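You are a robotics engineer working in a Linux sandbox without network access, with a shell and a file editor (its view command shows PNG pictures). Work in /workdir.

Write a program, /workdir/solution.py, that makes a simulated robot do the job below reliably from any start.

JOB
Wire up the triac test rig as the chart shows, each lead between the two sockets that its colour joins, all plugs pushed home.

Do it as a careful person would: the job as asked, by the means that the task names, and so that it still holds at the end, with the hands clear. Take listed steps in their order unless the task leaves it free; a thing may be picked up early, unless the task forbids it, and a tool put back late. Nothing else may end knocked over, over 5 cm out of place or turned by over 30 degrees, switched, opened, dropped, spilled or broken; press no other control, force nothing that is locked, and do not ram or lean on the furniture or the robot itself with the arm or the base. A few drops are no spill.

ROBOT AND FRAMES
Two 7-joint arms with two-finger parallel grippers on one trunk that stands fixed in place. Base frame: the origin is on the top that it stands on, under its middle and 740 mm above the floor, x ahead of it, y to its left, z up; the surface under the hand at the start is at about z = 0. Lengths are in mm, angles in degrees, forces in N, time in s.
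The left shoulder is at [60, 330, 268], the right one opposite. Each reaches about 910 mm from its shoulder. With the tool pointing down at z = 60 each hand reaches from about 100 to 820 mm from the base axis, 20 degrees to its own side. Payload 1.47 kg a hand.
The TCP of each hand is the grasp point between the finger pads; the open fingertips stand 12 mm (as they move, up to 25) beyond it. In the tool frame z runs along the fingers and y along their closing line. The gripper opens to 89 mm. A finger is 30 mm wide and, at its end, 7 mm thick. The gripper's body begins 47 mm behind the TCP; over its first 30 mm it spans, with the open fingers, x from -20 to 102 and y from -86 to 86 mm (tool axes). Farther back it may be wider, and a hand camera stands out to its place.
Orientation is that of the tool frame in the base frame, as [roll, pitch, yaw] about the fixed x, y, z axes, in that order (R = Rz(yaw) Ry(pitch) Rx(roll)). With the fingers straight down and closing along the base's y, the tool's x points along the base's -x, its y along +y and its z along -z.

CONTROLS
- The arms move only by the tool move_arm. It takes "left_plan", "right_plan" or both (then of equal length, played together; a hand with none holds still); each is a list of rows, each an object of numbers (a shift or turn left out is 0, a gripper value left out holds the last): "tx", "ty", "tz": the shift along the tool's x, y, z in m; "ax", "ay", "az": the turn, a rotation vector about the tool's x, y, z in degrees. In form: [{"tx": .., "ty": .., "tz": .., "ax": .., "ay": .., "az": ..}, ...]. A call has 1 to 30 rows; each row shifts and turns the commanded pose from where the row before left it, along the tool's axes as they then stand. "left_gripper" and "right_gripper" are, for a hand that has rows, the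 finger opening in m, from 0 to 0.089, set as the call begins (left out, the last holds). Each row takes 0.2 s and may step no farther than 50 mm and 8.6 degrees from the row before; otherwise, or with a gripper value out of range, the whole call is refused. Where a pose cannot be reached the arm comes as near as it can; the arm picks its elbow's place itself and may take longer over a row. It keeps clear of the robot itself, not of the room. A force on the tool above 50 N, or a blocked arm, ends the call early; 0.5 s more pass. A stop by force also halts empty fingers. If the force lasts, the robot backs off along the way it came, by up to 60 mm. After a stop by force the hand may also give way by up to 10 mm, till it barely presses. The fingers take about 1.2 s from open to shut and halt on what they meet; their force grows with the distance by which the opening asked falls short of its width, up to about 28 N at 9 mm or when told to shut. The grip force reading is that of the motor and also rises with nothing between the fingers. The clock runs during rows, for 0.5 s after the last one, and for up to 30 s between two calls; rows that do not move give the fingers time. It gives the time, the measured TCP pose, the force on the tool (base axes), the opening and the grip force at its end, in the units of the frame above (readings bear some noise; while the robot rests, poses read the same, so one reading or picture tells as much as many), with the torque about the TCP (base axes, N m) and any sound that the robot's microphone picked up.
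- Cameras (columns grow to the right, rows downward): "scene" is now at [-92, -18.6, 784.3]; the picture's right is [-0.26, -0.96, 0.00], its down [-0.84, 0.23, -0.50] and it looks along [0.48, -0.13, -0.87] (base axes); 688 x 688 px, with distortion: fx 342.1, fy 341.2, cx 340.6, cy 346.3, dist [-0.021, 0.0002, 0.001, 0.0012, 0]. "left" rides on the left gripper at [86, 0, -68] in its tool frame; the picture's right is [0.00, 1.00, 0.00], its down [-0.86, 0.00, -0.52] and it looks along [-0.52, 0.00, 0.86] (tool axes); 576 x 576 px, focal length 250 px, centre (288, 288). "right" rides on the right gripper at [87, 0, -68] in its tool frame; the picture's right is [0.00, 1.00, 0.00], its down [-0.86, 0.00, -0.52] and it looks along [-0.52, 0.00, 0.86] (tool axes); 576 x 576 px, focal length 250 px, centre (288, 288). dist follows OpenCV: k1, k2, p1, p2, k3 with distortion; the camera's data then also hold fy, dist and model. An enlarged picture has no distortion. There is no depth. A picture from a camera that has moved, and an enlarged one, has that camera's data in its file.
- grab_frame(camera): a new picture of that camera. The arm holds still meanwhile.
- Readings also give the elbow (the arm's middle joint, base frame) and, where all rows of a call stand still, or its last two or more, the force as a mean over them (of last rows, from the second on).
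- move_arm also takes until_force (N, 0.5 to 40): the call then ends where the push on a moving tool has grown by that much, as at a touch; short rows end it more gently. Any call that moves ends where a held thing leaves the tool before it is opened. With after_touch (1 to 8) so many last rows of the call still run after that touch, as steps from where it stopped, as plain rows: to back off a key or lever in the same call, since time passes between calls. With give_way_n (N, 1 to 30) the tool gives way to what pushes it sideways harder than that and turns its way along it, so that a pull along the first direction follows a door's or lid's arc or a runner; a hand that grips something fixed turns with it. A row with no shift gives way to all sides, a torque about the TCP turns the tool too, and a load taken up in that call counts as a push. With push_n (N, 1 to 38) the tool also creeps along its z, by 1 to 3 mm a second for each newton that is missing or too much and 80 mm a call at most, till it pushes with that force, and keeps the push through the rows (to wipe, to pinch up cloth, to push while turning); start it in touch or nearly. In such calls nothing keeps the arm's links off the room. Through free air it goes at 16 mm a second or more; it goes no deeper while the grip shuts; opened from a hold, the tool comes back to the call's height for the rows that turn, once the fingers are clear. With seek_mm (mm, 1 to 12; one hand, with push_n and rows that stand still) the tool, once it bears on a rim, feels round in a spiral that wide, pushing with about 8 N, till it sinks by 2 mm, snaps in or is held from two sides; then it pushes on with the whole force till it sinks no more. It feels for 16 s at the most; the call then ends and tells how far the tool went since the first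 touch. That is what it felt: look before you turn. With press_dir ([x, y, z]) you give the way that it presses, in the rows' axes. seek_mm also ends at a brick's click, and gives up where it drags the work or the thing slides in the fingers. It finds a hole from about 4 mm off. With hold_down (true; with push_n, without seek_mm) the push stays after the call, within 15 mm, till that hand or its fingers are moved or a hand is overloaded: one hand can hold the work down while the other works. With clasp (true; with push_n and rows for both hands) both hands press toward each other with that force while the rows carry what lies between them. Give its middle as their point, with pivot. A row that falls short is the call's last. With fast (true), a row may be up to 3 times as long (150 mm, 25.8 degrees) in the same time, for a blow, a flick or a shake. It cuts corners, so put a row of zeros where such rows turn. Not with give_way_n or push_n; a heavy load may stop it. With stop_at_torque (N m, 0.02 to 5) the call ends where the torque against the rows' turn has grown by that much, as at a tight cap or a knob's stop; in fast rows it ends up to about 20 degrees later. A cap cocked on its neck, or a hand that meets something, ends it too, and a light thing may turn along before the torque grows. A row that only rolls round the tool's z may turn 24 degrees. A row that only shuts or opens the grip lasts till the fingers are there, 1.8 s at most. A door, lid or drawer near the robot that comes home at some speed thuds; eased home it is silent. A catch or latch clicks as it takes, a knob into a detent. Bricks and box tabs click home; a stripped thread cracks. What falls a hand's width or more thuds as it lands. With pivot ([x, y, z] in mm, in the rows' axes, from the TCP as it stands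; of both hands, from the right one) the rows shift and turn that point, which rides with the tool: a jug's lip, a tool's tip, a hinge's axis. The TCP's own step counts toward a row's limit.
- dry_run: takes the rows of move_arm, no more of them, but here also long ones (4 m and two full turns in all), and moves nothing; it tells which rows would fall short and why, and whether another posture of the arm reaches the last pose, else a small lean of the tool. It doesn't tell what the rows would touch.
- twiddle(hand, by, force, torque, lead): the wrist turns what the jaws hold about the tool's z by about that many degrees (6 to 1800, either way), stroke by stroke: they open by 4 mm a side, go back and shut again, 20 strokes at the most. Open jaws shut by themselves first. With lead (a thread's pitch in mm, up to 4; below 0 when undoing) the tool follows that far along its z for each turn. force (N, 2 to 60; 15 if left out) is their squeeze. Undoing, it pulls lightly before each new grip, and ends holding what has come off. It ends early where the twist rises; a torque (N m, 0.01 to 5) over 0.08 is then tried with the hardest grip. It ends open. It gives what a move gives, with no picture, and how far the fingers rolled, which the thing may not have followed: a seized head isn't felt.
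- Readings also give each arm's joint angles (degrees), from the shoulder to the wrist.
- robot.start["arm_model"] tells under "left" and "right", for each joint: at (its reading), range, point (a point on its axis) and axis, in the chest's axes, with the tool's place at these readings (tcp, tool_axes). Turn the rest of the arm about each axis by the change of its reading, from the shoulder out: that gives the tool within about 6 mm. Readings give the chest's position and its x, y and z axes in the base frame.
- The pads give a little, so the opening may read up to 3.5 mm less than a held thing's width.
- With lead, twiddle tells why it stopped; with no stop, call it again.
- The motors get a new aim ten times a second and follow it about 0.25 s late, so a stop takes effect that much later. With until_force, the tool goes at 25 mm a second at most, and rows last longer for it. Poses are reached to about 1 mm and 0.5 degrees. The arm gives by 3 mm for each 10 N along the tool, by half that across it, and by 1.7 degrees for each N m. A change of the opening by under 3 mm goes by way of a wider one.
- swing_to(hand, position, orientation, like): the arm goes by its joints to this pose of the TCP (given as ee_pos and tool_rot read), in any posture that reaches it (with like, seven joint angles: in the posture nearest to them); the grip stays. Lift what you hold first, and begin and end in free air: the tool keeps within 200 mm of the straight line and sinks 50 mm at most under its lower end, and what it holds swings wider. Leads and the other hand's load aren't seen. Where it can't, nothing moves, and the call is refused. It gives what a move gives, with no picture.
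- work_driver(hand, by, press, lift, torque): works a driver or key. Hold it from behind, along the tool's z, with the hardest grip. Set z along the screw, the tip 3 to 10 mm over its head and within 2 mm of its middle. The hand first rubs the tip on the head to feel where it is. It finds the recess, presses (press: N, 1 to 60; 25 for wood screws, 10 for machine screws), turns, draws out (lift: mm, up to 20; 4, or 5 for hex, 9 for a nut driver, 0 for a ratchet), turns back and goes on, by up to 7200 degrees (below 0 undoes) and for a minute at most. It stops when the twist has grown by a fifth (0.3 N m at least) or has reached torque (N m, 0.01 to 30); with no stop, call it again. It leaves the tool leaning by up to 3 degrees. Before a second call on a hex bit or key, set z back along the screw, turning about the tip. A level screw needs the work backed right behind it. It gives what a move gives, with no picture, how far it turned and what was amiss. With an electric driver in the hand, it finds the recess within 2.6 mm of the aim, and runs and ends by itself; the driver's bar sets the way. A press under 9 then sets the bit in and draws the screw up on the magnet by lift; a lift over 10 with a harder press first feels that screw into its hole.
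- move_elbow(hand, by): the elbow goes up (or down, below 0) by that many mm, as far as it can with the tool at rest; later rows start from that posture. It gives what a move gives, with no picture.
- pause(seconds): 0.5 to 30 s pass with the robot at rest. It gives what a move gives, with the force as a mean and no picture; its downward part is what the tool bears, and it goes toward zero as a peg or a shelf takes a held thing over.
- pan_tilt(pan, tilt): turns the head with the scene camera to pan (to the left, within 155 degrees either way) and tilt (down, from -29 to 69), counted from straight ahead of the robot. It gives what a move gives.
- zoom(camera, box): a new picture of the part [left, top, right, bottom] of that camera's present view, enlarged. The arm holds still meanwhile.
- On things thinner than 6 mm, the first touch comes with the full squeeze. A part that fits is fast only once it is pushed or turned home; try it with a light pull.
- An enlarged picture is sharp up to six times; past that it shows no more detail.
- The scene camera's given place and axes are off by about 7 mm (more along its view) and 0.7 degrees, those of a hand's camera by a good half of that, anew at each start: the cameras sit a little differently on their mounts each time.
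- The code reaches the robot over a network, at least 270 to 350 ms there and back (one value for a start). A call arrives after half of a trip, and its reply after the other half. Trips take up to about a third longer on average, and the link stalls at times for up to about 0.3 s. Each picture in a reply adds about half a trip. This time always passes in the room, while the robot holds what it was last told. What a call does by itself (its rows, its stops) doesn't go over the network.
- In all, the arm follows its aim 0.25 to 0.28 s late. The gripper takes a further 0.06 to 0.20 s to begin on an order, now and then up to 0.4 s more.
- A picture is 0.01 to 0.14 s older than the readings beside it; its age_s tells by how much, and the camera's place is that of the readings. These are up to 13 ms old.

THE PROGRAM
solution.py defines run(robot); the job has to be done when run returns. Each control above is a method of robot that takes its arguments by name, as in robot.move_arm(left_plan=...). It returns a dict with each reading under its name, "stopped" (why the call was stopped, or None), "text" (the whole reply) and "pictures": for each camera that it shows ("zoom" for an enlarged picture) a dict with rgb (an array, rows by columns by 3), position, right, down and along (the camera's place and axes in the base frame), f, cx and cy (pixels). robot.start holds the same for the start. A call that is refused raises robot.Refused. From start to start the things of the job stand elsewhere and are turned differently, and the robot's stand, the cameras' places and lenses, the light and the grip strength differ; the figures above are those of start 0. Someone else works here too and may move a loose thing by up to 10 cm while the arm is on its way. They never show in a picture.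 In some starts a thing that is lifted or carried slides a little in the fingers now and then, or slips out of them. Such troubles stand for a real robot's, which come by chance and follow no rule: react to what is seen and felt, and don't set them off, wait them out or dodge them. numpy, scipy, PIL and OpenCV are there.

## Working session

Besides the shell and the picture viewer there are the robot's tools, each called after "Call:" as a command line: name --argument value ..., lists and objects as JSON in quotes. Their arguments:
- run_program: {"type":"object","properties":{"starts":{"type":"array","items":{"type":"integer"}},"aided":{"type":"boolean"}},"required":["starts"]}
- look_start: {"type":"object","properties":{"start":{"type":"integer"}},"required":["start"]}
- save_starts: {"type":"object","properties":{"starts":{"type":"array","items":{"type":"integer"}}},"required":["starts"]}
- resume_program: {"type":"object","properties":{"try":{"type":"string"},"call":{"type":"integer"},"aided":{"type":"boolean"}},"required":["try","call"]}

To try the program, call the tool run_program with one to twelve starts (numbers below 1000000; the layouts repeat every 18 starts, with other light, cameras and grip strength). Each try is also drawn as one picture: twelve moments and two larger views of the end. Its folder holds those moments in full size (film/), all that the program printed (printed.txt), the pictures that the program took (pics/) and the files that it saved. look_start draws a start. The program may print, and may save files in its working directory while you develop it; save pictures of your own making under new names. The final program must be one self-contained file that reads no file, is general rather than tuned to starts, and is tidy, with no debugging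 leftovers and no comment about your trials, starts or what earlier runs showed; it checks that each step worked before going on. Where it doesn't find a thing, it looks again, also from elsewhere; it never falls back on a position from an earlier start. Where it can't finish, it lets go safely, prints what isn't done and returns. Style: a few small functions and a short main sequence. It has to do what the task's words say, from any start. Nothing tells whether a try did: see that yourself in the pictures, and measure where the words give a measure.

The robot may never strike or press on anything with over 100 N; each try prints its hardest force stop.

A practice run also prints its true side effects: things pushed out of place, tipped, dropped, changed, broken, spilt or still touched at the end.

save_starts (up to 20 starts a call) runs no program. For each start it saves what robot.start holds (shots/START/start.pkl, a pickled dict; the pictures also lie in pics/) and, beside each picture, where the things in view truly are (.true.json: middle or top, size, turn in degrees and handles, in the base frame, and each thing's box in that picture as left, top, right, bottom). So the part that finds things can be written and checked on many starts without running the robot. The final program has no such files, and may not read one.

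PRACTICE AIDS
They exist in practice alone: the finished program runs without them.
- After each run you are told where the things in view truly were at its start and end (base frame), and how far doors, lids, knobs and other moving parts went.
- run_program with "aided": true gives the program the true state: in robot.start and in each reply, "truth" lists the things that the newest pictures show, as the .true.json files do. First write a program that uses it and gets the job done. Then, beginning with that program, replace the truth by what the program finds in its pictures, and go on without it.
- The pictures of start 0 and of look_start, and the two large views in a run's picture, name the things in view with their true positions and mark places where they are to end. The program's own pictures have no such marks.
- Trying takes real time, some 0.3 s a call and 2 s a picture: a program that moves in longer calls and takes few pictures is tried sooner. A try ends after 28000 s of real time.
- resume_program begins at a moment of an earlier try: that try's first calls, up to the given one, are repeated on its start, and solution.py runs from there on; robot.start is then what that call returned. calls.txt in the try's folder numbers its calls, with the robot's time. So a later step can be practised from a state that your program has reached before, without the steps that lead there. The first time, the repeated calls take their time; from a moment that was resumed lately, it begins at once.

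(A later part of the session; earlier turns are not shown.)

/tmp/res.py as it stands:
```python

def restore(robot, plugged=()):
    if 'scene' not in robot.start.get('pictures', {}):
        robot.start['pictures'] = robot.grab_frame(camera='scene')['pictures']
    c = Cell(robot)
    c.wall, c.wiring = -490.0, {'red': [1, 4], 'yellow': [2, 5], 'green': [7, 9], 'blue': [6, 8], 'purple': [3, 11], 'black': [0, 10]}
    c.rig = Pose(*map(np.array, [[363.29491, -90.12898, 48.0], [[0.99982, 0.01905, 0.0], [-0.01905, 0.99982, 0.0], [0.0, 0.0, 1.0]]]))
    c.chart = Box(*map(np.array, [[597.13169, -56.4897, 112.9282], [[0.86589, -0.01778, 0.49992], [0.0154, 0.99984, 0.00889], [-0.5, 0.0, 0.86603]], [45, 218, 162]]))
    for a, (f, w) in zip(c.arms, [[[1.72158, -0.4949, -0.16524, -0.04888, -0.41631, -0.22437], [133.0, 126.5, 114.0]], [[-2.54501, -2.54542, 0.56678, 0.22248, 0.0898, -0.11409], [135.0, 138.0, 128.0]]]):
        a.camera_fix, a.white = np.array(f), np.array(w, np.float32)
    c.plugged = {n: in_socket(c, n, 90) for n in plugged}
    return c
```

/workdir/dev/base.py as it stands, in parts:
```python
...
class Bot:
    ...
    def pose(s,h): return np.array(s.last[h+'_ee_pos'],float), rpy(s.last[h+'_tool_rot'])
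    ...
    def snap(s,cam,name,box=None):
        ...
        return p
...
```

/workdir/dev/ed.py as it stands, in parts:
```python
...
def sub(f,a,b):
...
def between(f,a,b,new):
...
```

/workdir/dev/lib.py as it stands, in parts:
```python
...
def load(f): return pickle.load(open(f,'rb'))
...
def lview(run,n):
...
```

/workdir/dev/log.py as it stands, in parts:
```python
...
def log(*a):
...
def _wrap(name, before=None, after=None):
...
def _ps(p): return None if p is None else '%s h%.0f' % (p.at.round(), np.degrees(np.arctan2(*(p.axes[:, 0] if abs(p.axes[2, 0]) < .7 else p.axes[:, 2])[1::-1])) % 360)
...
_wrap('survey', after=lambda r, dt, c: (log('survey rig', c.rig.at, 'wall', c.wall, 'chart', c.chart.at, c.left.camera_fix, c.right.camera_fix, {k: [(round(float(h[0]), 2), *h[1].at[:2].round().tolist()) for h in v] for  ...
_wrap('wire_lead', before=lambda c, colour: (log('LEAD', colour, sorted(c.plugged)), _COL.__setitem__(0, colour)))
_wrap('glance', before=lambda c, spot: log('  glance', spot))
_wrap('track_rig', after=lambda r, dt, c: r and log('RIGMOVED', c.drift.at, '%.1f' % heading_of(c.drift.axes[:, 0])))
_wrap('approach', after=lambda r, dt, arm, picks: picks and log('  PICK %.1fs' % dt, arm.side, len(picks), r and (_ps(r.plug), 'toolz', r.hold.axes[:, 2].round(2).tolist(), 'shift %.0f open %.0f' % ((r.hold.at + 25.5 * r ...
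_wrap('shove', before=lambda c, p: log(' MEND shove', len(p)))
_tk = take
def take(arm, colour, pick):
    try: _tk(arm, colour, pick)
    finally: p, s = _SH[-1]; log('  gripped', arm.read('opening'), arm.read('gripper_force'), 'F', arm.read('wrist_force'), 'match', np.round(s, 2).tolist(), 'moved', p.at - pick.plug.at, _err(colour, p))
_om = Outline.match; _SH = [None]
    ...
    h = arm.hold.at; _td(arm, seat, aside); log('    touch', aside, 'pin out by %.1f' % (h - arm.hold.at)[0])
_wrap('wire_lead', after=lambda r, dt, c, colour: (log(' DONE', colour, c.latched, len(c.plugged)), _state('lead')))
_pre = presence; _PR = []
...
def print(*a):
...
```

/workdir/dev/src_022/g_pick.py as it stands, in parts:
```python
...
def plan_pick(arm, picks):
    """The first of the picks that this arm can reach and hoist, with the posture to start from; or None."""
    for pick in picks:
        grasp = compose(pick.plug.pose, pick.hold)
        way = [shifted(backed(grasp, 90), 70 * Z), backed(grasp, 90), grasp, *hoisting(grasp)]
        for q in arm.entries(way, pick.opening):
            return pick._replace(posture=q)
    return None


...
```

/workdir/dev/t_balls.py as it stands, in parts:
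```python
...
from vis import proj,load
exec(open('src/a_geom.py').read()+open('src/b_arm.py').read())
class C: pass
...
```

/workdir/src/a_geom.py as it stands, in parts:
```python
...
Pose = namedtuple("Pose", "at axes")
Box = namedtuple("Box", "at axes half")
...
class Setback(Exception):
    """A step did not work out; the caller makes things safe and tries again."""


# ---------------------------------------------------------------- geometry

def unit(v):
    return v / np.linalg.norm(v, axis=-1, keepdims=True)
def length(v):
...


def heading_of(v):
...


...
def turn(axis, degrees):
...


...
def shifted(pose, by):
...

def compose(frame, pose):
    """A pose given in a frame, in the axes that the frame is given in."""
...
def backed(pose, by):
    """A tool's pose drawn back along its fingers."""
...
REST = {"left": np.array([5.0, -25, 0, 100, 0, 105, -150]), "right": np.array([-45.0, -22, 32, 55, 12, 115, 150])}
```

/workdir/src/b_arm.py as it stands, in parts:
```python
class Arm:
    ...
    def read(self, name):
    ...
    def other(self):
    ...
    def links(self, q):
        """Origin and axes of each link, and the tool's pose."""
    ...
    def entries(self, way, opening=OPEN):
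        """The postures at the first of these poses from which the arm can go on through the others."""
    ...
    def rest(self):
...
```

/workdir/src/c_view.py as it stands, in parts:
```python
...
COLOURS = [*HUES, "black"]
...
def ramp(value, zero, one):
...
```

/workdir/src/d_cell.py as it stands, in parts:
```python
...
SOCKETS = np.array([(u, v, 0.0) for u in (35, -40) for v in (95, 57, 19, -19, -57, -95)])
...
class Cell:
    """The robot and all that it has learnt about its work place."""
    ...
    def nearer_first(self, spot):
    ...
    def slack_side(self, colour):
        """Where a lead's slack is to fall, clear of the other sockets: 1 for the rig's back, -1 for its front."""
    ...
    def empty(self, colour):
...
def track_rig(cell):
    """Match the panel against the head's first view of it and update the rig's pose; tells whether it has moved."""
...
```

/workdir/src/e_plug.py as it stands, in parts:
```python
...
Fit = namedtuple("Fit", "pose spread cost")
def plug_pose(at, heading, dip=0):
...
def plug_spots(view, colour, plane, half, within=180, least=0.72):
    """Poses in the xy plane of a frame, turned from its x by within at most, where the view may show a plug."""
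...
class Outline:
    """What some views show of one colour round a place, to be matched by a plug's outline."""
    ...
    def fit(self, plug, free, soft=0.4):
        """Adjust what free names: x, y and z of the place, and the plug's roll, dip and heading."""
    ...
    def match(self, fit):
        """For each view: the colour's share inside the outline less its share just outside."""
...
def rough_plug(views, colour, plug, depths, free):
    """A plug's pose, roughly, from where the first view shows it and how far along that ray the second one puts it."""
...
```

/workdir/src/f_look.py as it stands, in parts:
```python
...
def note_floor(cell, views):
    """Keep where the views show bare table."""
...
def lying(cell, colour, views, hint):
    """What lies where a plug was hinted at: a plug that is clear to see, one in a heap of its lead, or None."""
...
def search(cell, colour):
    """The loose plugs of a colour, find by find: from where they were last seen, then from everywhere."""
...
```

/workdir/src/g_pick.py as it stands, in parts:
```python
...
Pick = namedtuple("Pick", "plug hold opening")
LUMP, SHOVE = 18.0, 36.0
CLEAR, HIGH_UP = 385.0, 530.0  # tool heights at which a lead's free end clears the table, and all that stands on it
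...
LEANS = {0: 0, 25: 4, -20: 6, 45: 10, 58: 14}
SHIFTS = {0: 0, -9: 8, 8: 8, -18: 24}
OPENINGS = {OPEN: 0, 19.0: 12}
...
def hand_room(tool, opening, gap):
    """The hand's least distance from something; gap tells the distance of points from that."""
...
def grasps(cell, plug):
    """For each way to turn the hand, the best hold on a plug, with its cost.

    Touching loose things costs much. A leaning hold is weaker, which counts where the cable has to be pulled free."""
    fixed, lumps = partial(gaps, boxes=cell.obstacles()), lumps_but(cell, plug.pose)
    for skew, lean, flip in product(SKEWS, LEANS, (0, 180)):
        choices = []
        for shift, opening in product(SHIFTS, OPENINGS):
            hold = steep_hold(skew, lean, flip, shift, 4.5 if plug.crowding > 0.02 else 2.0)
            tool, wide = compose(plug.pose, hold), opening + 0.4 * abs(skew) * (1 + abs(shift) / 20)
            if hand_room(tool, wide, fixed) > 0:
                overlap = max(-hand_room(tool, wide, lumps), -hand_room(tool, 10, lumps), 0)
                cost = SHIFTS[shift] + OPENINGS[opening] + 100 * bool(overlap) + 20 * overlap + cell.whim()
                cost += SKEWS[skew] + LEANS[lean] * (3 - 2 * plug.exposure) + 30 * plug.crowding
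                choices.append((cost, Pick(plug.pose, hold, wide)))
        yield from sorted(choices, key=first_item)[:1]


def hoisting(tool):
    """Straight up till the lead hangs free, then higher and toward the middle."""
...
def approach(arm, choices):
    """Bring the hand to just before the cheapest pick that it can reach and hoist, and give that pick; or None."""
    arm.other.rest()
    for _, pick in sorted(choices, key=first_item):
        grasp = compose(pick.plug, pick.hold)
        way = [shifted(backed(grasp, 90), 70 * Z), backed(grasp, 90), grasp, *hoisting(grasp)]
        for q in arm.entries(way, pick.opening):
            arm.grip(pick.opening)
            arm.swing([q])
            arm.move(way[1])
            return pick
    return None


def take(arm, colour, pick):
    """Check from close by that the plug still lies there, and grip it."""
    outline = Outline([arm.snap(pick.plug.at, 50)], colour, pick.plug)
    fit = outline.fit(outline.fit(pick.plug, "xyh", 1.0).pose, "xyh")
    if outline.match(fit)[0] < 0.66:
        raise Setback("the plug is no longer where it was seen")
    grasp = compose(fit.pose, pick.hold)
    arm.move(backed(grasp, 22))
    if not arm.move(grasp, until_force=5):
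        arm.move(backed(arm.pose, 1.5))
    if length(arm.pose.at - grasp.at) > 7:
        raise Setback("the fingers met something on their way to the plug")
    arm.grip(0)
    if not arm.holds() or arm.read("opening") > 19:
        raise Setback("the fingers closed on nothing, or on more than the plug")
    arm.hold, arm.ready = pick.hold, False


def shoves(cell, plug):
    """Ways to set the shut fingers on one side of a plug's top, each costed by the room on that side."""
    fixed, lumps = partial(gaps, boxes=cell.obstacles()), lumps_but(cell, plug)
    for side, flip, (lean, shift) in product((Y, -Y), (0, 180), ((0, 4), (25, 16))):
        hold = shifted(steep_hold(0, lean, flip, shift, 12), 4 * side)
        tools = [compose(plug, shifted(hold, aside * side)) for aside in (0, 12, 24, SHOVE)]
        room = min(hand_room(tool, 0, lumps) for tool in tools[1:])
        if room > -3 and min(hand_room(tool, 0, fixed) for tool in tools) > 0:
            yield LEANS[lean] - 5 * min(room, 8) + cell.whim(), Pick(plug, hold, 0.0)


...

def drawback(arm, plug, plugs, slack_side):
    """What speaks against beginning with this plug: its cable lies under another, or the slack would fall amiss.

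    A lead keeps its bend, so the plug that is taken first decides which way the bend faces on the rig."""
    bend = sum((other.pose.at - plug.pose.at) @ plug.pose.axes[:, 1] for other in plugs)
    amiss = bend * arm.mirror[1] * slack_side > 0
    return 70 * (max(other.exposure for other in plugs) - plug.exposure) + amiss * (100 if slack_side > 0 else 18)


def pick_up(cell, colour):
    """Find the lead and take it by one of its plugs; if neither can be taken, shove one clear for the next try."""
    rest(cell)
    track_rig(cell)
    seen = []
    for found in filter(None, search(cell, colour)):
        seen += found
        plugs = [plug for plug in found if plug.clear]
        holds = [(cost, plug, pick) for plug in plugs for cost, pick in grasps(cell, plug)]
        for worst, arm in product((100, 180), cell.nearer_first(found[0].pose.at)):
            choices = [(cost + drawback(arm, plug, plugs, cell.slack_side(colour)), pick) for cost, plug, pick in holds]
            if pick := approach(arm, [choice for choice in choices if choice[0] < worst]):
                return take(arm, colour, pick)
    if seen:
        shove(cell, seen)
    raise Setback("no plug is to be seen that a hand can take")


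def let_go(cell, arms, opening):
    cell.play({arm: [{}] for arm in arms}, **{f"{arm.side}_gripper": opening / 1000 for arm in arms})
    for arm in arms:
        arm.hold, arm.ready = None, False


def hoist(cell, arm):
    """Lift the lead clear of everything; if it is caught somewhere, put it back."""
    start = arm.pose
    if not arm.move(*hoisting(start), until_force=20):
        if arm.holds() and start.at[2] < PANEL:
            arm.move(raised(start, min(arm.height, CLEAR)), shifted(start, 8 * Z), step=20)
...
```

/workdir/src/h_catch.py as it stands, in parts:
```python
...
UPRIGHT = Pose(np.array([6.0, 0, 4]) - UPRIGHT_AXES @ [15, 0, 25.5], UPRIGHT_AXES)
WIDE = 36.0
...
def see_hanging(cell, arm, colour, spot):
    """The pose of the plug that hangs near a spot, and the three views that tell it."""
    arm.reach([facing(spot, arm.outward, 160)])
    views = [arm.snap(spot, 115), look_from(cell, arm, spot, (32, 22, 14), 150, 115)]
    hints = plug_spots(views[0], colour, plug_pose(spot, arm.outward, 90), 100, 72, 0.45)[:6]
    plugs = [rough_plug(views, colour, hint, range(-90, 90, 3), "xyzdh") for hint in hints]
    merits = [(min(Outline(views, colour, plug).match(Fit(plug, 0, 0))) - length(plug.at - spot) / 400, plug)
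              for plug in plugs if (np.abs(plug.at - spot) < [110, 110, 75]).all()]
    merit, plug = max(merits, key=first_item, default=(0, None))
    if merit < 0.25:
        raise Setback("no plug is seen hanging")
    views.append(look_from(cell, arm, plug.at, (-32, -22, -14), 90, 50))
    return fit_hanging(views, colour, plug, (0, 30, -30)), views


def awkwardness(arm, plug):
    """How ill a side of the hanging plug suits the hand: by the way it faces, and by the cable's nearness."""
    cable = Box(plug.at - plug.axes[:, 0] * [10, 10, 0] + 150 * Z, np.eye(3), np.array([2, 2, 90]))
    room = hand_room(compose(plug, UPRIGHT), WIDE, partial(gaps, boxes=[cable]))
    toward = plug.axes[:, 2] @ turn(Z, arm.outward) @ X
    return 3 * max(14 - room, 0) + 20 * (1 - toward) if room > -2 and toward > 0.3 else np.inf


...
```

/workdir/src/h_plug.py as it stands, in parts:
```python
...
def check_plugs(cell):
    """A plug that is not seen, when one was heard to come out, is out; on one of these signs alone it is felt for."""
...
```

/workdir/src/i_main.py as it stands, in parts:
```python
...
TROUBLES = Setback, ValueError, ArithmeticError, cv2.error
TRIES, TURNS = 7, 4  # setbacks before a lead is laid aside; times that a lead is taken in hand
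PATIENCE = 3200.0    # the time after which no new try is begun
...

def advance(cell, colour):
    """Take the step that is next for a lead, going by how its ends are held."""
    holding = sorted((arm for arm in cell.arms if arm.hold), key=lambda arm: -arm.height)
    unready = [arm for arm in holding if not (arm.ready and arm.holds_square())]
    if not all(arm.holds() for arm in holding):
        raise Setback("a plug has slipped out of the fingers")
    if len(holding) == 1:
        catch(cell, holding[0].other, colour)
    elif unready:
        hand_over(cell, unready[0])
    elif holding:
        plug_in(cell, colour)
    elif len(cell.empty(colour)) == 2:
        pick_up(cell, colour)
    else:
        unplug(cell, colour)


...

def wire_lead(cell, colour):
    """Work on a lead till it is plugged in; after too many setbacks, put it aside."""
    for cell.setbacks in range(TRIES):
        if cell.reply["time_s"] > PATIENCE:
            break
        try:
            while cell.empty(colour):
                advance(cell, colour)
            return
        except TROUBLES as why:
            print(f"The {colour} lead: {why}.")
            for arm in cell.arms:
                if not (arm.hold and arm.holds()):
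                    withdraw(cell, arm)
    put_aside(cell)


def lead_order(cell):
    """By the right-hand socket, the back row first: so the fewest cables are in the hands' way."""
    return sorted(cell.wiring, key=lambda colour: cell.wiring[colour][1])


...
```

```bash
cd /workdir; for r in 031_start105 031_start95 026_start84 031_start91; do grep -m1 -A4 "plug red" runs/$r/log.txt | cut -c1-200; done; python - <<'E'
import cv2,numpy as np,re
ims=[]
for r in ['031_start105','031_start95','026_start84','031_start91','026_start78','026_start76']:
    l=[x for x in open(f'runs/{r}/log.txt') if 'plug red' in x][0]; t=re.search(r"\['(\d+)'",l)[1]
    im=cv2.resize(cv2.imread(f'runs/{r}/v{t}.png'),(520,520)); cv2.putText(im,r,(5,20),0,.7,(0,0,255),2); ims.append(im)
cv2.imwrite('/tmp/a.png',np.vstack([np.hstack(ims[:3]),np.hstack(ims[3:])]))
E
```

```text
[47 98]   plug red [ 168. -360.    6.] h218 crowd 0.00 exp 0.44 ['0044', '0047'] err [-1.6  0.5  0. ] tilt 90/90 yaw 38/39
[47 98]   plug red [ 191. -390.    6.] h218 crowd 0.00 exp 0.36 ['0044', '0047'] err [-0.7  0.8  0. ] tilt 90/90 yaw 38/39
[50 113]   PICK 6.2s right 56 ('[ 168. -360.    6.] h218', 'toolz', [0.66, 0.24, -0.71], 'shift 0 open 34', 'q', array([ 36., -10.,   0., 157., -15.,  77., 168.]))
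[55 120]   gripped 12.7 27.9 F [1.7 0.9 0.5] match [0.97] moved [-1.  -0.5  0. ] err [ 1.9 -1.6  0. ] tilt 90/91 yaw 38/56
[55 120]  CATCH left
[54 108]   plug red [ 172. -218.    6.] h210 crowd 0.00 exp 0.44 ['0051', '0054'] err [-2.5 -0.6  0. ] tilt 90/90 yaw 30/30
[54 108]   plug red [ 191. -251.    6.] h210 crowd 0.00 exp 0.42 ['0051', '0054'] err [-2.6 -0.6  0. ] tilt 90/90 yaw 30/30
[57 122]   PICK 1.7s right 56 ('[ 191. -251.    6.] h210', 'toolz', [0.4, 0.14, -0.91], 'shift 0 open 34', 'q', array([ -7., -32.,  48., 157.,  16.,  72., 153.]))
[62 130]   gripped 12.1 27.6 F [ 0.2  1.5 -0.5] match [0.97] moved [-1.8 -1.   0. ] err [ 1.7 -0.8  0. ] tilt 90/90 yaw 30/50
[62 130]  CATCH left
[54 100]   plug red [ 281. -263.    6.] h181 crowd 0.00 exp 1.00 ['0051', '0054'] err [-1.7 -0.9  0. ] tilt 90/90 yaw 1/1
[54 100]   plug red [ 281. -302.    6.] h182 crowd 0.29 exp 1.00 ['0051', '0054'] err [-1.4 -0.1  0. ] tilt 90/90 yaw 2/1
[54 100]   PICK 0.2s right 19 ('[ 281. -263.    6.] h181', 'toolz', [0.4, -0.14, -0.91], 'shift 0 open 34', 'q', array([-49., -25.,  48., 139.,  23.,  85.,   4.]))
[54 100] INJECT plan [('yellow', 'hang'), ('blue', 'spread'), ('black', 'hoist')]
[62 116]   gripped 11.7 22.7 F [0.3 0.6 1.6] match [0.96] moved [ 1.2 -3.1  0. ] err [-3.9  3.3  0. ] tilt 90/91 yaw 1/71
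[50 95]   plug red [ 263. -251.    6.] h203 crowd 0.01 exp 0.45 ['0047', '0050'] err [-0.3 -1.2  0. ] tilt 90/90 yaw 23/23
[50 95]   plug red [ 278. -287.    6.] h203 crowd 0.18 exp 0.52 ['0047', '0050'] err [-0.6 -0.7  0. ] tilt 90/90 yaw 23/23
[53 105]   PICK 0.9s right 49 ('[ 278. -287.    6.] h203', 'toolz', [0.42, 0.0, -0.91], 'shift 0 open 26', 'q', array([-41., -14.,  56., 144.,   7.,  69., -15.]))
[58 112]   gripped 12.0 27.7 F [-0.3 -0.4 -0.5] match [0.95] moved [2.1 0.2 0. ] err [-2.5 -0.1  0. ] tilt 90/90 yaw 23/22
[58 112]  CATCH left
```

View /tmp/a.png

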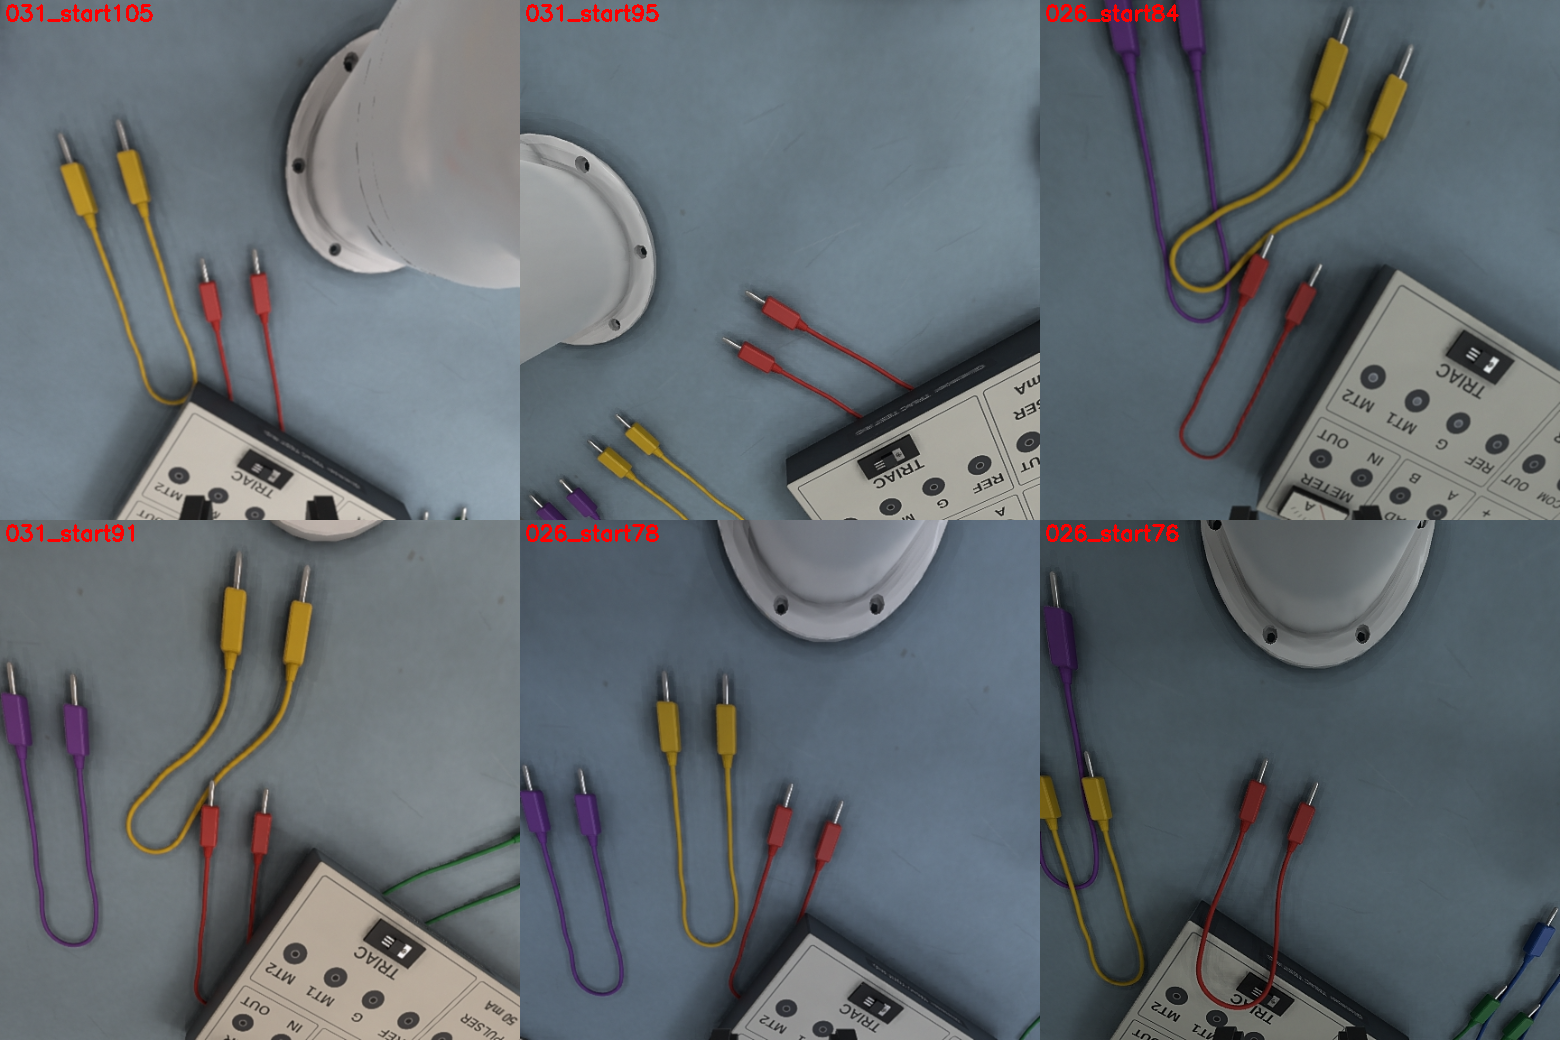

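```bash
cd /workdir; cat dev/res.py | head -40; cat > dev/t_real.py <<'E'
exec(open('/workdir/dev/lib.py').read())
import re
def setq(c,arm,q):
    p=arm.links(q)[1]; s=arm.side
    c.reply={**c.reply,s+'_joint angles':q,s+'_ee_pos':p.at,s+'_tool_rot':Rotation.from_matrix(p.axes).as_euler('xyz',True)}
def cell_of(run):
    d=load(glob.glob(f'/workdir/runs/{run}/state_*_survey.pkl')[0])
    class R: start={**d['reply'],'pictures':{'scene':None}}
    c=Cell(R); c.wall,c.wiring=d['wall'],d['wiring']; c.rig=Pose(*d['rig']); c.chart=Box(*d['chart'])
    c.covered=np.unpackbits(d['covered'])[:c.covered.size].reshape(c.covered.shape).astype(bool)
    for a in c.arms: setq(c,a,REST[a.side])
    return c
def plugs_of(c,run,col):
    L=[l for l in open(f'/workdir/runs/{run}/log.txt') if '  plug '+col in l]; L=[l for l in L if l.split(']')[0]==L[0].split(']')[0]]
    vs=[lview(run,int(t)) for t in re.findall(r"'(\d{4})'",L[0])]; note_floor(c,vs)
    hs=[re.search(r'plug \w+ \[(.*?)\] h(\d+)',l) for l in L]
    return [p for p in [lying(c,col,vs,plug_pose([float(x) for x in m[1].split()],float(m[2]))) for m in hs] if p and p.clear],vs
if __name__=='__main__':
  for a in sys.argv[1:]:
    run,col=a.split(':'); c=cell_of(run); ps,vs=plugs_of(c,run,col)
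    for p in ps:
        bend=sum((o.pose.at-p.pose.at)@p.pose.axes[:,1] for o in ps); arm=c.nearer_first(p.pose.at)[0]; out=[]
        for cost,pick in sorted(grasps(c,p),key=first_item):
            g=compose(pick.plug,pick.hold); way=[shifted(backed(g,90),70*Z),backed(g,90),g,*hoisting(g)]
            if any(True for _ in islice(arm.entries(way,pick.opening),1)):
                z=pick.hold.axes[:,2]; out.append('%.0f(lean%.0f sk%.0f sh%.0f o%.0f)'%(cost,np.degrees(np.arccos(-z[2]))*np.sign(z[0]),(heading_of(pick.hold.axes[:,1]))%180-90,(pick.hold.at+25.5*z)[0],pick.opening))
            if len(out)>3: break
        print(a,'GOOD' if bend*arm.mirror[1]*c.slack_side(col)<0 else 'bad ',p.pose.at.round(),'exp %.2f crowd %.2f'%(p.exposure,p.crowding),*out,flush=True)
E
python dev/t_real.py 031_start105:red 025_start69:red 026_start87:red 026_start84:red 031_start95:red 025_start59:red 031_start91:red 026_start78:red 026_start76:red 026_start85:red 031_start101:red 025_start62:red 031_start91:green
```

```text
# ======== dev: resume harness
import glob as _glob
def restore(robot, run, upto):
    """Cell from the last state saved before call upto."""
    fs = [f for f in sorted(_glob.glob(f'/workdir/runs/{run}/state_*.pkl')) if int(f.split('state_')[1][:4]) <= upto]
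    d = pickle.load(open(fs[-1], 'rb'))
    robot.start['pictures'] = robot.grab_frame(camera='scene')['pictures']
    c = Cell(robot)
    c.wall, c.wiring, c.latched = d['wall'], d['wiring'], d['latched']
    c.rig, c.chart = Pose(*d['rig']), Box(*d['chart'])
    c.plugged = {n: Pose(*p) for n, p in d['plugged'].items()}
    c.covered = np.unpackbits(d['covered'])[:c.covered.size].reshape(c.covered.shape).astype(bool)
    for a in c.arms: a.camera_fix, a.white = d['arms'][a.side]
    global CAP; CAP = c.reply['time_s'] + EXTRA
    return c
EXTRA = 600
def track_rig(cell): _head(cell, 'trk'); return False
031_start105:red bad  [ 168. -360.    6.] exp 0.44 crowd 0.00 41(lean45 sk20 sh0 o34)
031_start105:red GOOD [ 191. -390.    6.] exp 0.36 crowd 0.00 49(lean25 sk-35 sh0 o40) 63(lean45 sk-35 sh0 o40)
025_start69:red bad  [ 167. -360.    6.] exp 0.45 crowd 0.00
025_start69:red GOOD [ 191. -390.    6.] exp 0.36 crowd 0.00 49(lean25 sk-35 sh0 o40) 63(lean45 sk-35 sh0 o40)
026_start87:red bad  [ 167. -359.    6.] exp 0.45 crowd 0.00
026_start87:red GOOD [ 191. -389.    6.] exp 0.36 crowd 0.00 49(lean25 sk-35 sh0 o40) 63(lean45 sk-35 sh0 o40)
026_start84:red bad  [ 281. -263.    6.] exp 1.00 crowd 0.00 24(lean25 sk-20 sh0 o34) 158(lean25 sk-35 sh0 o33) 158(lean25 sk-35 sh0 o33)
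026_start84:red GOOD [ 281. -302.    6.] exp 1.00 crowd 0.29 77(lean25 sk-35 sh-18 o53) 193(lean25 sk-0 sh0 o26) 198(lean25 sk-20 sh-9 o38) 200(lean25 sk20 sh-18 o41)
031_start95:red bad  [ 172. -218.    6.] exp 0.44 crowd 0.00 29(lean25 sk20 sh0 o34) 29(lean25 sk20 sh0 o34) 49(lean25 sk35 sh0 o40) 49(lean25 sk35 sh0 o40)
031_start95:red GOOD [ 191. -251.    6.] exp 0.42 crowd 0.00 29(lean25 sk20 sh0 o34) 49(lean25 sk-35 sh0 o40) 154(lean45 sk20 sh0 o27) 166(lean25 sk35 sh0 o33)
025_start59:red bad  [ 171. -221.    6.] exp 0.53 crowd 0.00 28(lean25 sk20 sh0 o34) 28(lean25 sk20 sh0 o34) 48(lean25 sk35 sh0 o40) 48(lean25 sk35 sh0 o40)
025_start59:red GOOD [ 190. -254.    6.] exp 0.52 crowd 0.00 36(lean25 sk20 sh-9 o38) 48(lean25 sk-35 sh0 o40) 171(lean25 sk35 sh0 o33) 171(lean25 sk35 sh0 o33)
031_start91:red bad  [ 263. -251.    6.] exp 0.45 crowd 0.01
031_start91:red GOOD [ 278. -287.    6.] exp 0.52 crowd 0.18 13(lean25 sk-0 sh0 o26) 33(lean25 sk20 sh0 o34) 33(lean25 sk-20 sh0 o34) 45(lean45 sk-20 sh0 o34)
026_start78:red GOOD [ 221. -270.    6.] exp 0.52 crowd 0.00 8(lean25 sk-0 sh0 o26) 28(lean25 sk20 sh0 o34) 28(lean25 sk-20 sh0 o34) 48(lean25 sk-35 sh0 o40)
026_start78:red bad  [ 212. -232.    6.] exp 0.37 crowd 0.00 29(lean25 sk-20 sh0 o34) 49(lean25 sk35 sh0 o40) 167(lean25 sk-35 sh0 o33) 167(lean25 sk-35 sh0 o33)
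026_start76:red GOOD [ 203. -299.    6.] exp 0.66 crowd 0.00 27(lean25 sk20 sh0 o34) 27(lean25 sk-20 sh0 o34) 27(lean25 sk-20 sh0 o34) 47(lean25 sk-35 sh0 o40)
026_start76:red bad  [ 199. -261.    6.] exp 0.61 crowd 0.01 27(lean25 sk-20 sh0 o34) 47(lean25 sk35 sh0 o40) 55(lean25 sk35 sh8 o46) 58(lean45 sk35 sh0 o40)
026_start85:red bad  [ 166. -207.    6.] exp 1.00 crowd 0.00 44(lean25 sk35 sh0 o40) 44(lean25 sk35 sh0 o40) 74(lean58 sk35 sh8 o39) 157(lean25 sk-35 sh0 o33)
026_start85:red GOOD [ 182. -241.    6.] exp 1.00 crowd 0.00 32(lean25 sk20 sh-9 o38) 32(lean25 sk-20 sh8 o37) 44(lean25 sk-35 sh0 o40) 160(lean25 sk35 sh0 o33)
031_start101:red GOOD [ 168. -220.    6.] exp 1.00 crowd 0.00
031_start101:red GOOD [ 181. -184.    6.] exp 1.00 crowd 0.00
025_start62:red GOOD [ 163. -206.    6.] exp 1.00 crowd 0.00 56(lean25 sk35 sh0 o33)
025_start62:red GOOD [ 187. -176.    6.] exp 1.00 crowd 0.00 6(lean-20 sk-0 sh0 o26) 6(lean-20 sk-0 sh0 o26) 26(lean-20 sk-20 sh0 o34) 46(lean-20 sk-35 sh0 o40)
031_start91:green GOOD [155. -76.   6.] exp 0.46 crowd 0.00 0(lean0 sk-0 sh0 o26) 0(lean0 sk-0 sh0 o26) 12(lean-20 sk-0 sh0 o26) 20(lean0 sk20 sh0 o34)
031_start91:green bad  [177. -44.   6.] exp 0.36 crowd 0.00 0(lean0 sk-0 sh0 o26) 0(lean0 sk-0 sh0 o26) 14(lean-20 sk-0 sh0 o26) 20(lean0 sk20 sh0 o34)
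```

```bash
cd /workdir; cat dev/ed.py; cp dev/ed.py /tmp/ed.py; cp -r src dev/src_035; cat > dev/t_kink.py <<'E'
exec(open('/workdir/dev/lib.py').read())
import re
run='035_start3'
for l in open(f'/workdir/runs/{run}/log.txt'):
    t=re.findall(r"'(\d{4})'",l)
    if ' CATCH' in l: out=75 if 'left' in l else 285
    if 'hanging' in l and len(t)==3 and int(t[0])<380:
        vs=[lview(run,int(k)) for k in t]; spot=vs[0].spot; colour='yellow'; views=vs[:2]
        hints = plug_spots(views[0], colour, plug_pose(spot, out, 90), 100, 72, 0.45)[:6]
        plugs = [rough_plug(views, colour, hint, range(-90, 90, 3), "xyzdh") for hint in hints]
        merits = [(min(Outline(views, colour, plug).match(Fit(plug, 0, 0))) - length(plug.at - spot) / 400, plug) for plug in plugs if (np.abs(plug.at - spot) < [110, 110, 75]).all()]
        merit, plug = max(merits, key=first_item)
        res=[]
        for extra in (0,1,2):
            p=plug; t0=time.time()
            for _ in range(extra): p=Outline(vs,colour,p).fit(p,'xyzdh',1.0).pose
            o=Outline(vs,colour,p,5); f=min([o.fit(Pose(p.at,p.axes@turn(X,r)),'xyzrdh') for r in (0,30,-30)],key=lambda f:f.cost)
            T=[x for x in vs[2].truth if x['name']=='yellow plug' and length(np.array(x['centre'])-f.pose.at)<25]
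            res.append('%s e%.1f t%.0f/%.0f %.1fs'%(np.round(o.match(f),2).tolist(),length(f.pose.at+4*f.pose.axes[:,0]-T[0]['centre']),np.degrees(np.arccos(-f.pose.axes[2,0])),T[0]['tilt'],time.time()-t0))
        print(t[0],'%.2f'%merit,' | '.join(res),flush=True)
E
python dev/t_kink.py
```

```text
import re
def sub(f,a,b):
    s=open(f).read(); assert s.count(a)==1,(f,a,s.count(a)); open(f,'w').write(s.replace(a,b))
def between(f,a,b,new):
    s=open(f).read(); i=s.index(a); j=s.index(b,i) if b else len(s); open(f,'w').write(s[:i]+new+s[j:])
0064 0.82 [0.96, 0.8, 0.91] e1.1 t10/10 0.3s | [0.96, 0.82, 0.92] e1.2 t10/10 0.3s | [0.96, 0.82, 0.92] e1.2 t10/10 0.3s
0085 0.90 [0.95, 0.92, 0.85] e0.7 t24/25 0.3s | [0.94, 0.88, 0.84] e0.7 t24/25 0.3s | [0.94, 0.88, 0.84] e0.7 t24/25 0.3s
0172 0.41 [0.6, 0.69, 0.48] e3.2 t60/59 0.5s | [0.75, 0.81, 0.67] e1.7 t62/59 0.4s | [0.75, 0.79, 0.69] e1.8 t61/59 0.4s
0186 0.41 [0.61, 0.7, 0.5] e2.5 t61/59 0.6s | [0.76, 0.8, 0.69] e1.4 t61/59 0.4s | [0.77, 0.8, 0.68] e1.4 t61/59 0.5s
0200 0.41 [0.59, 0.57, 0.51] e4.5 t58/59 0.5s | [0.76, 0.8, 0.64] e1.5 t61/59 0.3s | [0.76, 0.8, 0.65] e1.6 t62/59 0.4s
0214 0.41 [0.57, 0.55, 0.46] e4.4 t57/59 0.7s | [0.74, 0.8, 0.68] e1.4 t61/59 0.4s | [0.75, 0.8, 0.69] e1.5 t61/59 0.4s
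0228 0.28 [0.42, 0.39, 0.37] e11.0 t41/58 1.3s | [0.61, 0.77, 0.84] e0.7 t60/58 0.7s | [0.81, 0.84, 0.9] e0.7 t60/58 0.5s
0241 0.64 [0.69, 0.78, 0.78] e0.8 t61/59 0.4s | [0.73, 0.79, 0.69] e0.9 t61/59 0.3s | [0.73, 0.79, 0.69] e0.9 t61/59 0.4s
0265 0.48 [0.48, 0.49, 0.36] e8.6 t46/53 0.6s | [0.81, 0.72, 0.85] e1.4 t54/53 0.5s | [0.81, 0.71, 0.85] e1.4 t54/53 0.5s
0279 0.65 [0.66, 0.91, 0.63] e2.2 t52/52 0.4s | [0.76, 0.9, 0.7] e2.4 t52/52 0.3s | [0.77, 0.9, 0.71] e2.4 t52/52 0.5s
0330 0.76 [0.94, 0.93, 0.94] e0.7 t51/50 0.3s | [0.91, 0.92, 0.93] e0.7 t51/50 0.3s | [0.92, 0.92, 0.9] e0.7 t51/50 0.4s
0351 0.81 [0.92, 0.94, 0.85] e1.7 t48/47 0.4s | [0.91, 0.94, 0.85] e1.7 t48/47 0.4s | [0.91, 0.94, 0.85] e1.7 t48/47 0.7s
0371 0.71 [0.84, 0.9, 0.72] e2.1 t48/48 0.4s | [0.83, 0.87, 0.73] e2.1 t48/48 0.3s | [0.83, 0.86, 0.73] e2.1 t48/48 0.4s
```

```bash
cd /workdir; cat > /tmp/e1.py <<'E'
exec(open('/tmp/ed.py').read())
f='src/h_catch.py'
sub(f,'''90, 50))
    return fit_hanging''','''90, 50))
    for _ in range(2):
        plug = Outline(views, colour, plug).fit(plug, "xyzdh", 1.0).pose
    return fit_hanging''')
sub(f,'''    cable = Box(plug.at - plug.axes[:, 0] * [10, 10, 0] + 150 * Z, np.eye(3), np.array([2, 2, 90]))
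    room = hand_room(compose(plug, UPRIGHT), WIDE, partial(gaps, boxes=[cable]))
''','''    cable = [Box(plug.at - plug.axes[:, 0] * 34 + 20 * Z, np.eye(3), np.array([2, 2, 20])),
             Box(plug.at - plug.axes[:, 0] * [10, 10, 0] + 150 * Z, np.eye(3), np.array([2, 2, 90]))]
    room = hand_room(compose(plug, UPRIGHT), WIDE, partial(gaps, boxes=cable))
''')
f='src/a_geom.py'
sub(f,'''tries again."""
''','''tries again."""


class NotYet(Exception):
    """A lead had better wait till another one is wired."""
''')
f='src/g_pick.py'
sub(f,'LUMP, SHOVE = 18.0, 36.0','LUMP = 18.0  # the height that loose things on the table are taken to have')
sub(f,'SHIFTS = {0: 0, -9: 8, 8: 8, -18: 24}','SHIFTS = {0: 0, -9: 8, 8: 8, -18: 24, -34: 90}')
sub(f,'Pick(plug.pose, hold, wide)','Pick(plug, hold, wide)')
sub(f,'grasp = compose(pick.plug, pick.hold)\n        way','grasp = compose(pick.plug.pose, pick.hold)\n        way')
sub(f,'''    outline = Outline([arm.snap(pick.plug.at, 50)], colour, pick.plug)
    fit = outline.fit(outline.fit(pick.plug, "xyh", 1.0).pose, "xyh")
    if outline.match(fit)[0] < 0.66:''','''    plug = pick.plug.pose
    outline = Outline([arm.snap(plug.at, 50)], colour, plug)
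    fit = outline.fit(outline.fit(plug, "xyh", 1.0).pose, "xyh")
    if outline.match(fit)[0] < (0.66 if pick.plug.clear else 0.35):''')
between(f,'def shoves','def let_go','''def drawback(arm, plug, plugs, slack_side):
    """What speaks against beginning with this plug: its cable lies under another, or the slack would fall amiss.

    A lead keeps its bend, so the plug that is taken first decides which way the bend faces on the rig."""
    hidden = max(other.exposure for other in plugs) - plug.exposure
    bend = sum((other.pose.at - plug.pose.at) @ plug.pose.axes[:, 1] for other in plugs)
    return 40 * ramp(hidden, 0.15, 0.3) + 25 * (bend * arm.mirror[1] * slack_side > 0)


def take_best(cell, colour, plugs, limits, strictness=1):
    """Take one of the plugs at a cost below one of the limits, and tell whether there was such a way."""
    holds = [hold for plug in plugs for hold in grasps(cell, plug)]
    for limit, arm in product(limits, cell.nearer_first(plugs[0].pose.at)):
        choices = [(cost + strictness * drawback(arm, pick.plug, plugs, cell.slack_side(colour)), pick)
                   for cost, pick in holds]
        if pick := approach(arm, [choice for choice in choices if choice[0] < limit]):
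            take(arm, colour, pick)
            return True
    return False


def pick_up(cell, colour, may_wait):
    """Find the lead and take it by a plug. One that may wait is taken only in a way that has no drawback."""
    rest(cell)
    track_rig(cell)
    heaps = []
    for found in search(cell, colour):
        heaps += [plug for plug in found if not plug.clear]
        if plugs := [plug for plug in found if plug.clear]:
            if take_best(cell, colour, plugs, [70], 3) if may_wait else take_best(cell, colour, plugs, [100, 180]):
                return
            if may_wait:
                raise NotYet
    if not (heaps and take_best(cell, colour, heaps, [180])):
        raise Setback("no plug is to be seen that a hand can take")


''')
f='src/i_main.py'
sub(f,'def advance(cell, colour):','def advance(cell, colour, may_wait):')
sub(f,'pick_up(cell, colour)','pick_up(cell, colour, may_wait)')
sub(f,'def wire_lead(cell, colour):','def wire_lead(cell, colour, may_wait):')
sub(f,'                advance(cell, colour)','                advance(cell, colour, may_wait)')
between(f,'def lead_order','def run','''def wire_next(cell, todo):
    """Work on the first lead that need not wait, and tell which. A back-row lead waits if it cannot be taken so that
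    its slack falls behind the rig: it would cover sockets that are still wanted."""
    for colour in todo:
        with suppress(NotYet):
            wire_lead(cell, colour, may_wait=cell.slack_side(colour) > 0 and colour != todo[-1])
            break
    return colour


def wire_all(cell):
    """Wire the leads in the order of their right-hand sockets, which leaves the fewest cables in the hands' way.

    One that has failed twice waits for the others. The plugs are checked at the end, and on any doubt."""
    turns = Counter()
    while cell.reply["time_s"] < PATIENCE:
        todo = [colour for colour in COLOURS if cell.empty(colour) and turns[colour] < TURNS]
        if not todo:
            return
        todo.sort(key=lambda colour: (turns[colour] // 2, cell.wiring[colour][1]))
        turns[wire_next(cell, todo)] += 1
        if len(cell.plugged) == len(SOCKETS) or len(cell.plugged) > cell.latched:
            with suppress(*TROUBLES):
                check_plugs(cell)


''')
f='dev/log.py'
sub(f,"_wrap('shove', before=lambda c, p: log(' MEND shove', len(p)))\n","")
sub(f,"before=lambda c, colour: (log('LEAD', colour,","before=lambda c, colour, may_wait: (log('LEAD', colour,")
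sub(f,"after=lambda r, dt, c, colour: (log(' DONE'","after=lambda r, dt, c, colour, may_wait: (log(' DONE'")
sub(f,"_ps(r.plug), 'toolz'","_ps(r.plug.pose), 'toolz'")
sub(f,"p.at - pick.plug.at","p.at - pick.plug.pose.at")
E
python /tmp/e1.py; python - <<'E'
exec(open('/workdir/dev/lib.py').read())
class A: outward=75
def old(arm, plug):
    cable = Box(plug.at - plug.axes[:, 0] * [10, 10, 0] + 150 * Z, np.eye(3), np.array([2, 2, 90]))
    room = hand_room(compose(plug, UPRIGHT), WIDE, partial(gaps, boxes=[cable])); return room
def new(arm, plug):
    cable = [Box(plug.at - plug.axes[:, 0] * 34 + 20 * Z, np.eye(3), np.array([2, 2, 20])),Box(plug.at - plug.axes[:, 0] * [10, 10, 0] + 150 * Z, np.eye(3), np.array([2, 2, 90]))]
    room = hand_room(compose(plug, UPRIGHT), WIDE, partial(gaps, boxes=cable)); return room
for tilt in (0,10,20,25,30,35,40,47,60):
    o=[]
    for az in (0,45,90,135,180):
        p=plug_pose([0,0,200],0,90); p=Pose(p.at,turn(turn(Z,az)@Y,tilt)@p.axes); o.append('%5.0f/%3.0f'%(old(A,p),new(A,p)))
    print(tilt,*o)
E
```

```text
0     8/  8     8/  8     8/  8     8/  8     8/  8
10    27/ 15    22/ 15    14/ 14    -1/ -1   -12/-12
20    31/ 15    22/ 15    11/ 11     0/  0   -13/-13
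25    33/ 15    22/ 14     9/  9    -4/ -4   -13/-13
30    35/ 15    22/ 14     7/  7    -8/ -8   -16/-16
35    37/ 15    23/ 14     7/  7    -9/ -9   -24/-24
40    39/ 15    24/ 13     6/  6   -11/-11   -28/-28
47    40/ 15    25/ 13     7/  7    -8/ -8   -17/-17
60    41/ 15    27/ 12    11/  3    -3/ -5   -10/-10
```

```bash
cd /workdir; cat > dev/t_k2.py <<'E'
exec(open('/workdir/dev/lib.py').read())
import re
run='035_start3'; ims=[]
for l in open(f'/workdir/runs/{run}/log.txt'):
    t=re.findall(r"'(\d{4})'",l)
    if 'hanging' in l and len(t)==4 and int(t[0])>200:
        a=lview(run,int(t[3])); b=lview(run,int(t[3])+1)
        for v in (a,b): print(v.tag,[(x['centre'],x['tilt'],x['yaw']) for x in v.truth if x['name']=='yellow plug'],v.at.round(),v.axes[:,2].round(2).tolist(),'right',v.axes[:,0].round(2).tolist())
E
python dev/t_k2.py; sed -n 358,366p runs/035_start3/calls.txt | cut -c1-200
```

```text
0251 [([415.0, 42.0, 465.0], 26, 165.0), ([406.0, 9.0, 234.0], 59, 3.0)] [ 442. -159.  144.] [-0.21, 0.8, 0.56] right [-0.93, 0.01, -0.37]
0254 [([415.0, 42.0, 465.0], 26, 165.0), ([406.0, 9.0, 234.0], 59, 3.0)] [443. -80. 153.] [-0.21, 0.8, 0.56] right [-0.93, 0.0, -0.36]
0339 [([382.0, 34.0, 246.0], 50, -69.0), ([416.0, 45.0, 504.0], 78, 50.0)] [ 386. -157.  276.] [-0.1, 0.99, -0.08] right [-0.64, -0.12, -0.76]
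0342 [([382.0, 34.0, 246.0], 50, -69.0), ([416.0, 45.0, 504.0], 78, 50.0)] [417. -85. 247.] [-0.15, 0.98, -0.09] right [-0.63, -0.17, -0.76]
0360 [([414.0, -72.0, 467.0], 27, -75.0), ([437.0, -42.0, 233.0], 47, 99.0)] [480. 139. 256.] [-0.14, -0.99, -0.01] right [0.71, -0.1, -0.7]
0363 [([414.0, -72.0, 467.0], 27, -75.0), ([416.0, -64.0, 224.0], 54, 93.0)] [444.  76. 222.] [-0.15, -0.99, 0.0] right [0.72, -0.11, -0.69]
0380 [([441.0, -57.0, 466.0], 26, -45.0), ([442.0, -24.0, 229.0], 48, 128.0)] [386. 154. 259.] [0.4, -0.91, -0.07] right [0.62, 0.33, -0.71]
0383 [([441.0, -57.0, 466.0], 26, -45.0), ([436.0, -53.0, 220.0], 55, 123.0)] [387.  82. 227.] [0.38, -0.92, -0.06] right [0.63, 0.3, -0.72]
0399 [([441.0, -57.0, 466.0], 26, -45.0), ([441.0, -28.0, 227.0], 48, 127.0)] [394. 151. 258.] [0.35, -0.94, -0.05] right [0.64, 0.27, -0.72]
0402 [([441.0, -57.0, 466.0], 27, -45.0), ([433.0, -61.0, 219.0], 58, 121.0)] [390.  78. 224.] [0.35, -0.93, -0.06] right [0.63, 0.28, -0.72]
0418 [([441.0, -57.0, 466.0], 27, -45.0), ([440.0, -31.0, 226.0], 49, 126.0)] [393. 148. 258.] [0.36, -0.93, -0.06] right [0.62, 0.29, -0.73]
0421 [([441.0, -57.0, 466.0], 27, -45.0), ([431.0, -61.0, 219.0], 57, 121.0)] [389.  76. 225.] [0.35, -0.94, -0.06] right [0.63, 0.28, -0.73]
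0438 [([415.0, -71.0, 467.0], 26, -75.0), ([433.0, -39.0, 227.0], 46, 99.0)] [475. 142. 256.] [-0.12, -0.99, -0.05] right [0.71, -0.05, -0.7]
0441 [([415.0, -71.0, 467.0], 26, -75.0), ([426.0, -53.0, 226.0], 49, 94.0)] [440.  78. 221.] [-0.15, -0.99, -0.03] right [0.71, -0.09, -0.69]
0458 [([415.0, -71.0, 467.0], 26, -75.0), ([432.0, -45.0, 227.0], 47, 98.0)] [478. 135. 254.] [-0.14, -0.99, -0.03] right [0.71, -0.08, -0.7]
0461 [([415.0, -71.0, 467.0], 26, -75.0), ([408.0, -68.0, 220.0], 57, 93.0)] [441.  73. 218.] [-0.17, -0.99, -0.01] right [0.71, -0.11, -0.69]
0488 [([379.0, -49.0, 458.0], 27, -75.0), ([397.0, -25.0, 218.0], 47, 98.0)] [441. 156. 247.] [-0.13, -0.99, -0.04] right [0.71, -0.07, -0.7]
0491 [([379.0, -49.0, 458.0], 27, -75.0), ([373.0, -49.0, 213.0], 56, 90.0)] [404.  92. 212.] [-0.16, -0.99, -0.02] right [0.71, -0.1, -0.69]
358 763.2 s move_arm
359 764.2 s move_arm
360 764.6 s zoom
361 767.3 s move_arm
362 768.3 s move_arm
363 768.7 s zoom
364 770.0 s move_arm
365 772.5 s move_arm
366 778.6 s swing_to
```

```bash
cd /workdir; python - <<'E'
exec(open('/workdir/dev/lib.py').read())
class A: outward=75
def old(arm, plug):
    cable = Box(plug.at - plug.axes[:, 0] * [10, 10, 0] + 150 * Z, np.eye(3), np.array([2, 2, 90]))
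    room = hand_room(compose(plug, UPRIGHT), WIDE, partial(gaps, boxes=[cable])); return room
def new(arm, plug):
    cable = [Box(plug.at - plug.axes[:, 0] * 34 + 20 * Z, np.eye(3), np.array([2, 2, 20])),Box(plug.at - plug.axes[:, 0] * [10, 10, 0] + 150 * Z, np.eye(3), np.array([2, 2, 90]))]
    return min(hand_room(backed(compose(plug, UPRIGHT),b), WIDE, partial(gaps, boxes=cable)) for b in (0,15,30,45))
for tilt in (0,10,20,25,30,35,40,47,60):
    o=[]
    for az in (0,25,45,65,90,115,135,180):
        p=plug_pose([0,0,200],0,90); p=Pose(p.at,turn(turn(Z,az)@Y,tilt)@p.axes); o.append('%5.0f/%3.0f'%(old(A,p),new(A,p)))
    print(tilt,*o)
E
grep -h "hanging" runs/025*/log.txt runs/031*/log.txt | grep -E "'[0-9]{4}', '[0-9]{4}', '[0-9]{4}', '[0-9]{4}'" | grep -oE "tilt [0-9]+" | awk '{print int($2/5)*5}' | sort -n | uniq -c; grep -h "PRINT The" runs/025*/log.txt runs/031_start{90,91,95,101,106}/log.txt | sed 's/.*lead: //' | sort | uniq -c | sort -rn
```

```text
0     8/  8     8/  8     8/  8     8/  8     8/  8     8/  8     8/  8     8/  8
10    27/ 15    24/ 15    22/ 15    19/ 15    14/ 14     6/  6    -1/ -1   -12/-12
20    31/ 15    26/ 15    22/ 14    17/ 14    11/  9     7/  5     0/  0   -13/-19
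25    33/ 15    27/ 15    22/ 14    17/ 13     9/  8     3/  1    -4/ -4   -13/-13
30    35/ 15    28/ 15    22/ 14    17/ 12     7/  7    -0/ -2    -8/ -8   -16/-16
35    37/ 15    30/ 15    23/ 13    17/ 11     7/  7    -3/ -3    -9/ -9   -24/-24
40    39/ 15    31/ 15    24/ 13    17/ 10     6/  6    -5/ -5   -11/-14   -28/-28
47    40/ 15    32/ 14    25/ 12    19/  9     7/  4    -9/ -9    -8/-14   -17/-17
60    41/ 15    33/ 14    27/ 11    22/  7    11/  2    -6/ -6    -3/-10   -10/-16
     64 0
     20 5
     21 10
     25 15
     19 20
     23 25
      5 30
      1 35
      3 40
      1 50
     10 no plug is seen hanging. 
      7 the plug is not seen to hang still. 
      4 the plug does not sit square in the fingers. 
      3 the plug hangs turned out of the hand's reach. 
      1 the hands meet something on their way down. 
      1 the fingers met something on their way to the plug. 
      1 the fingers closed on nothing, or on more than the plug. 
      1 a plug does not go home. 
```

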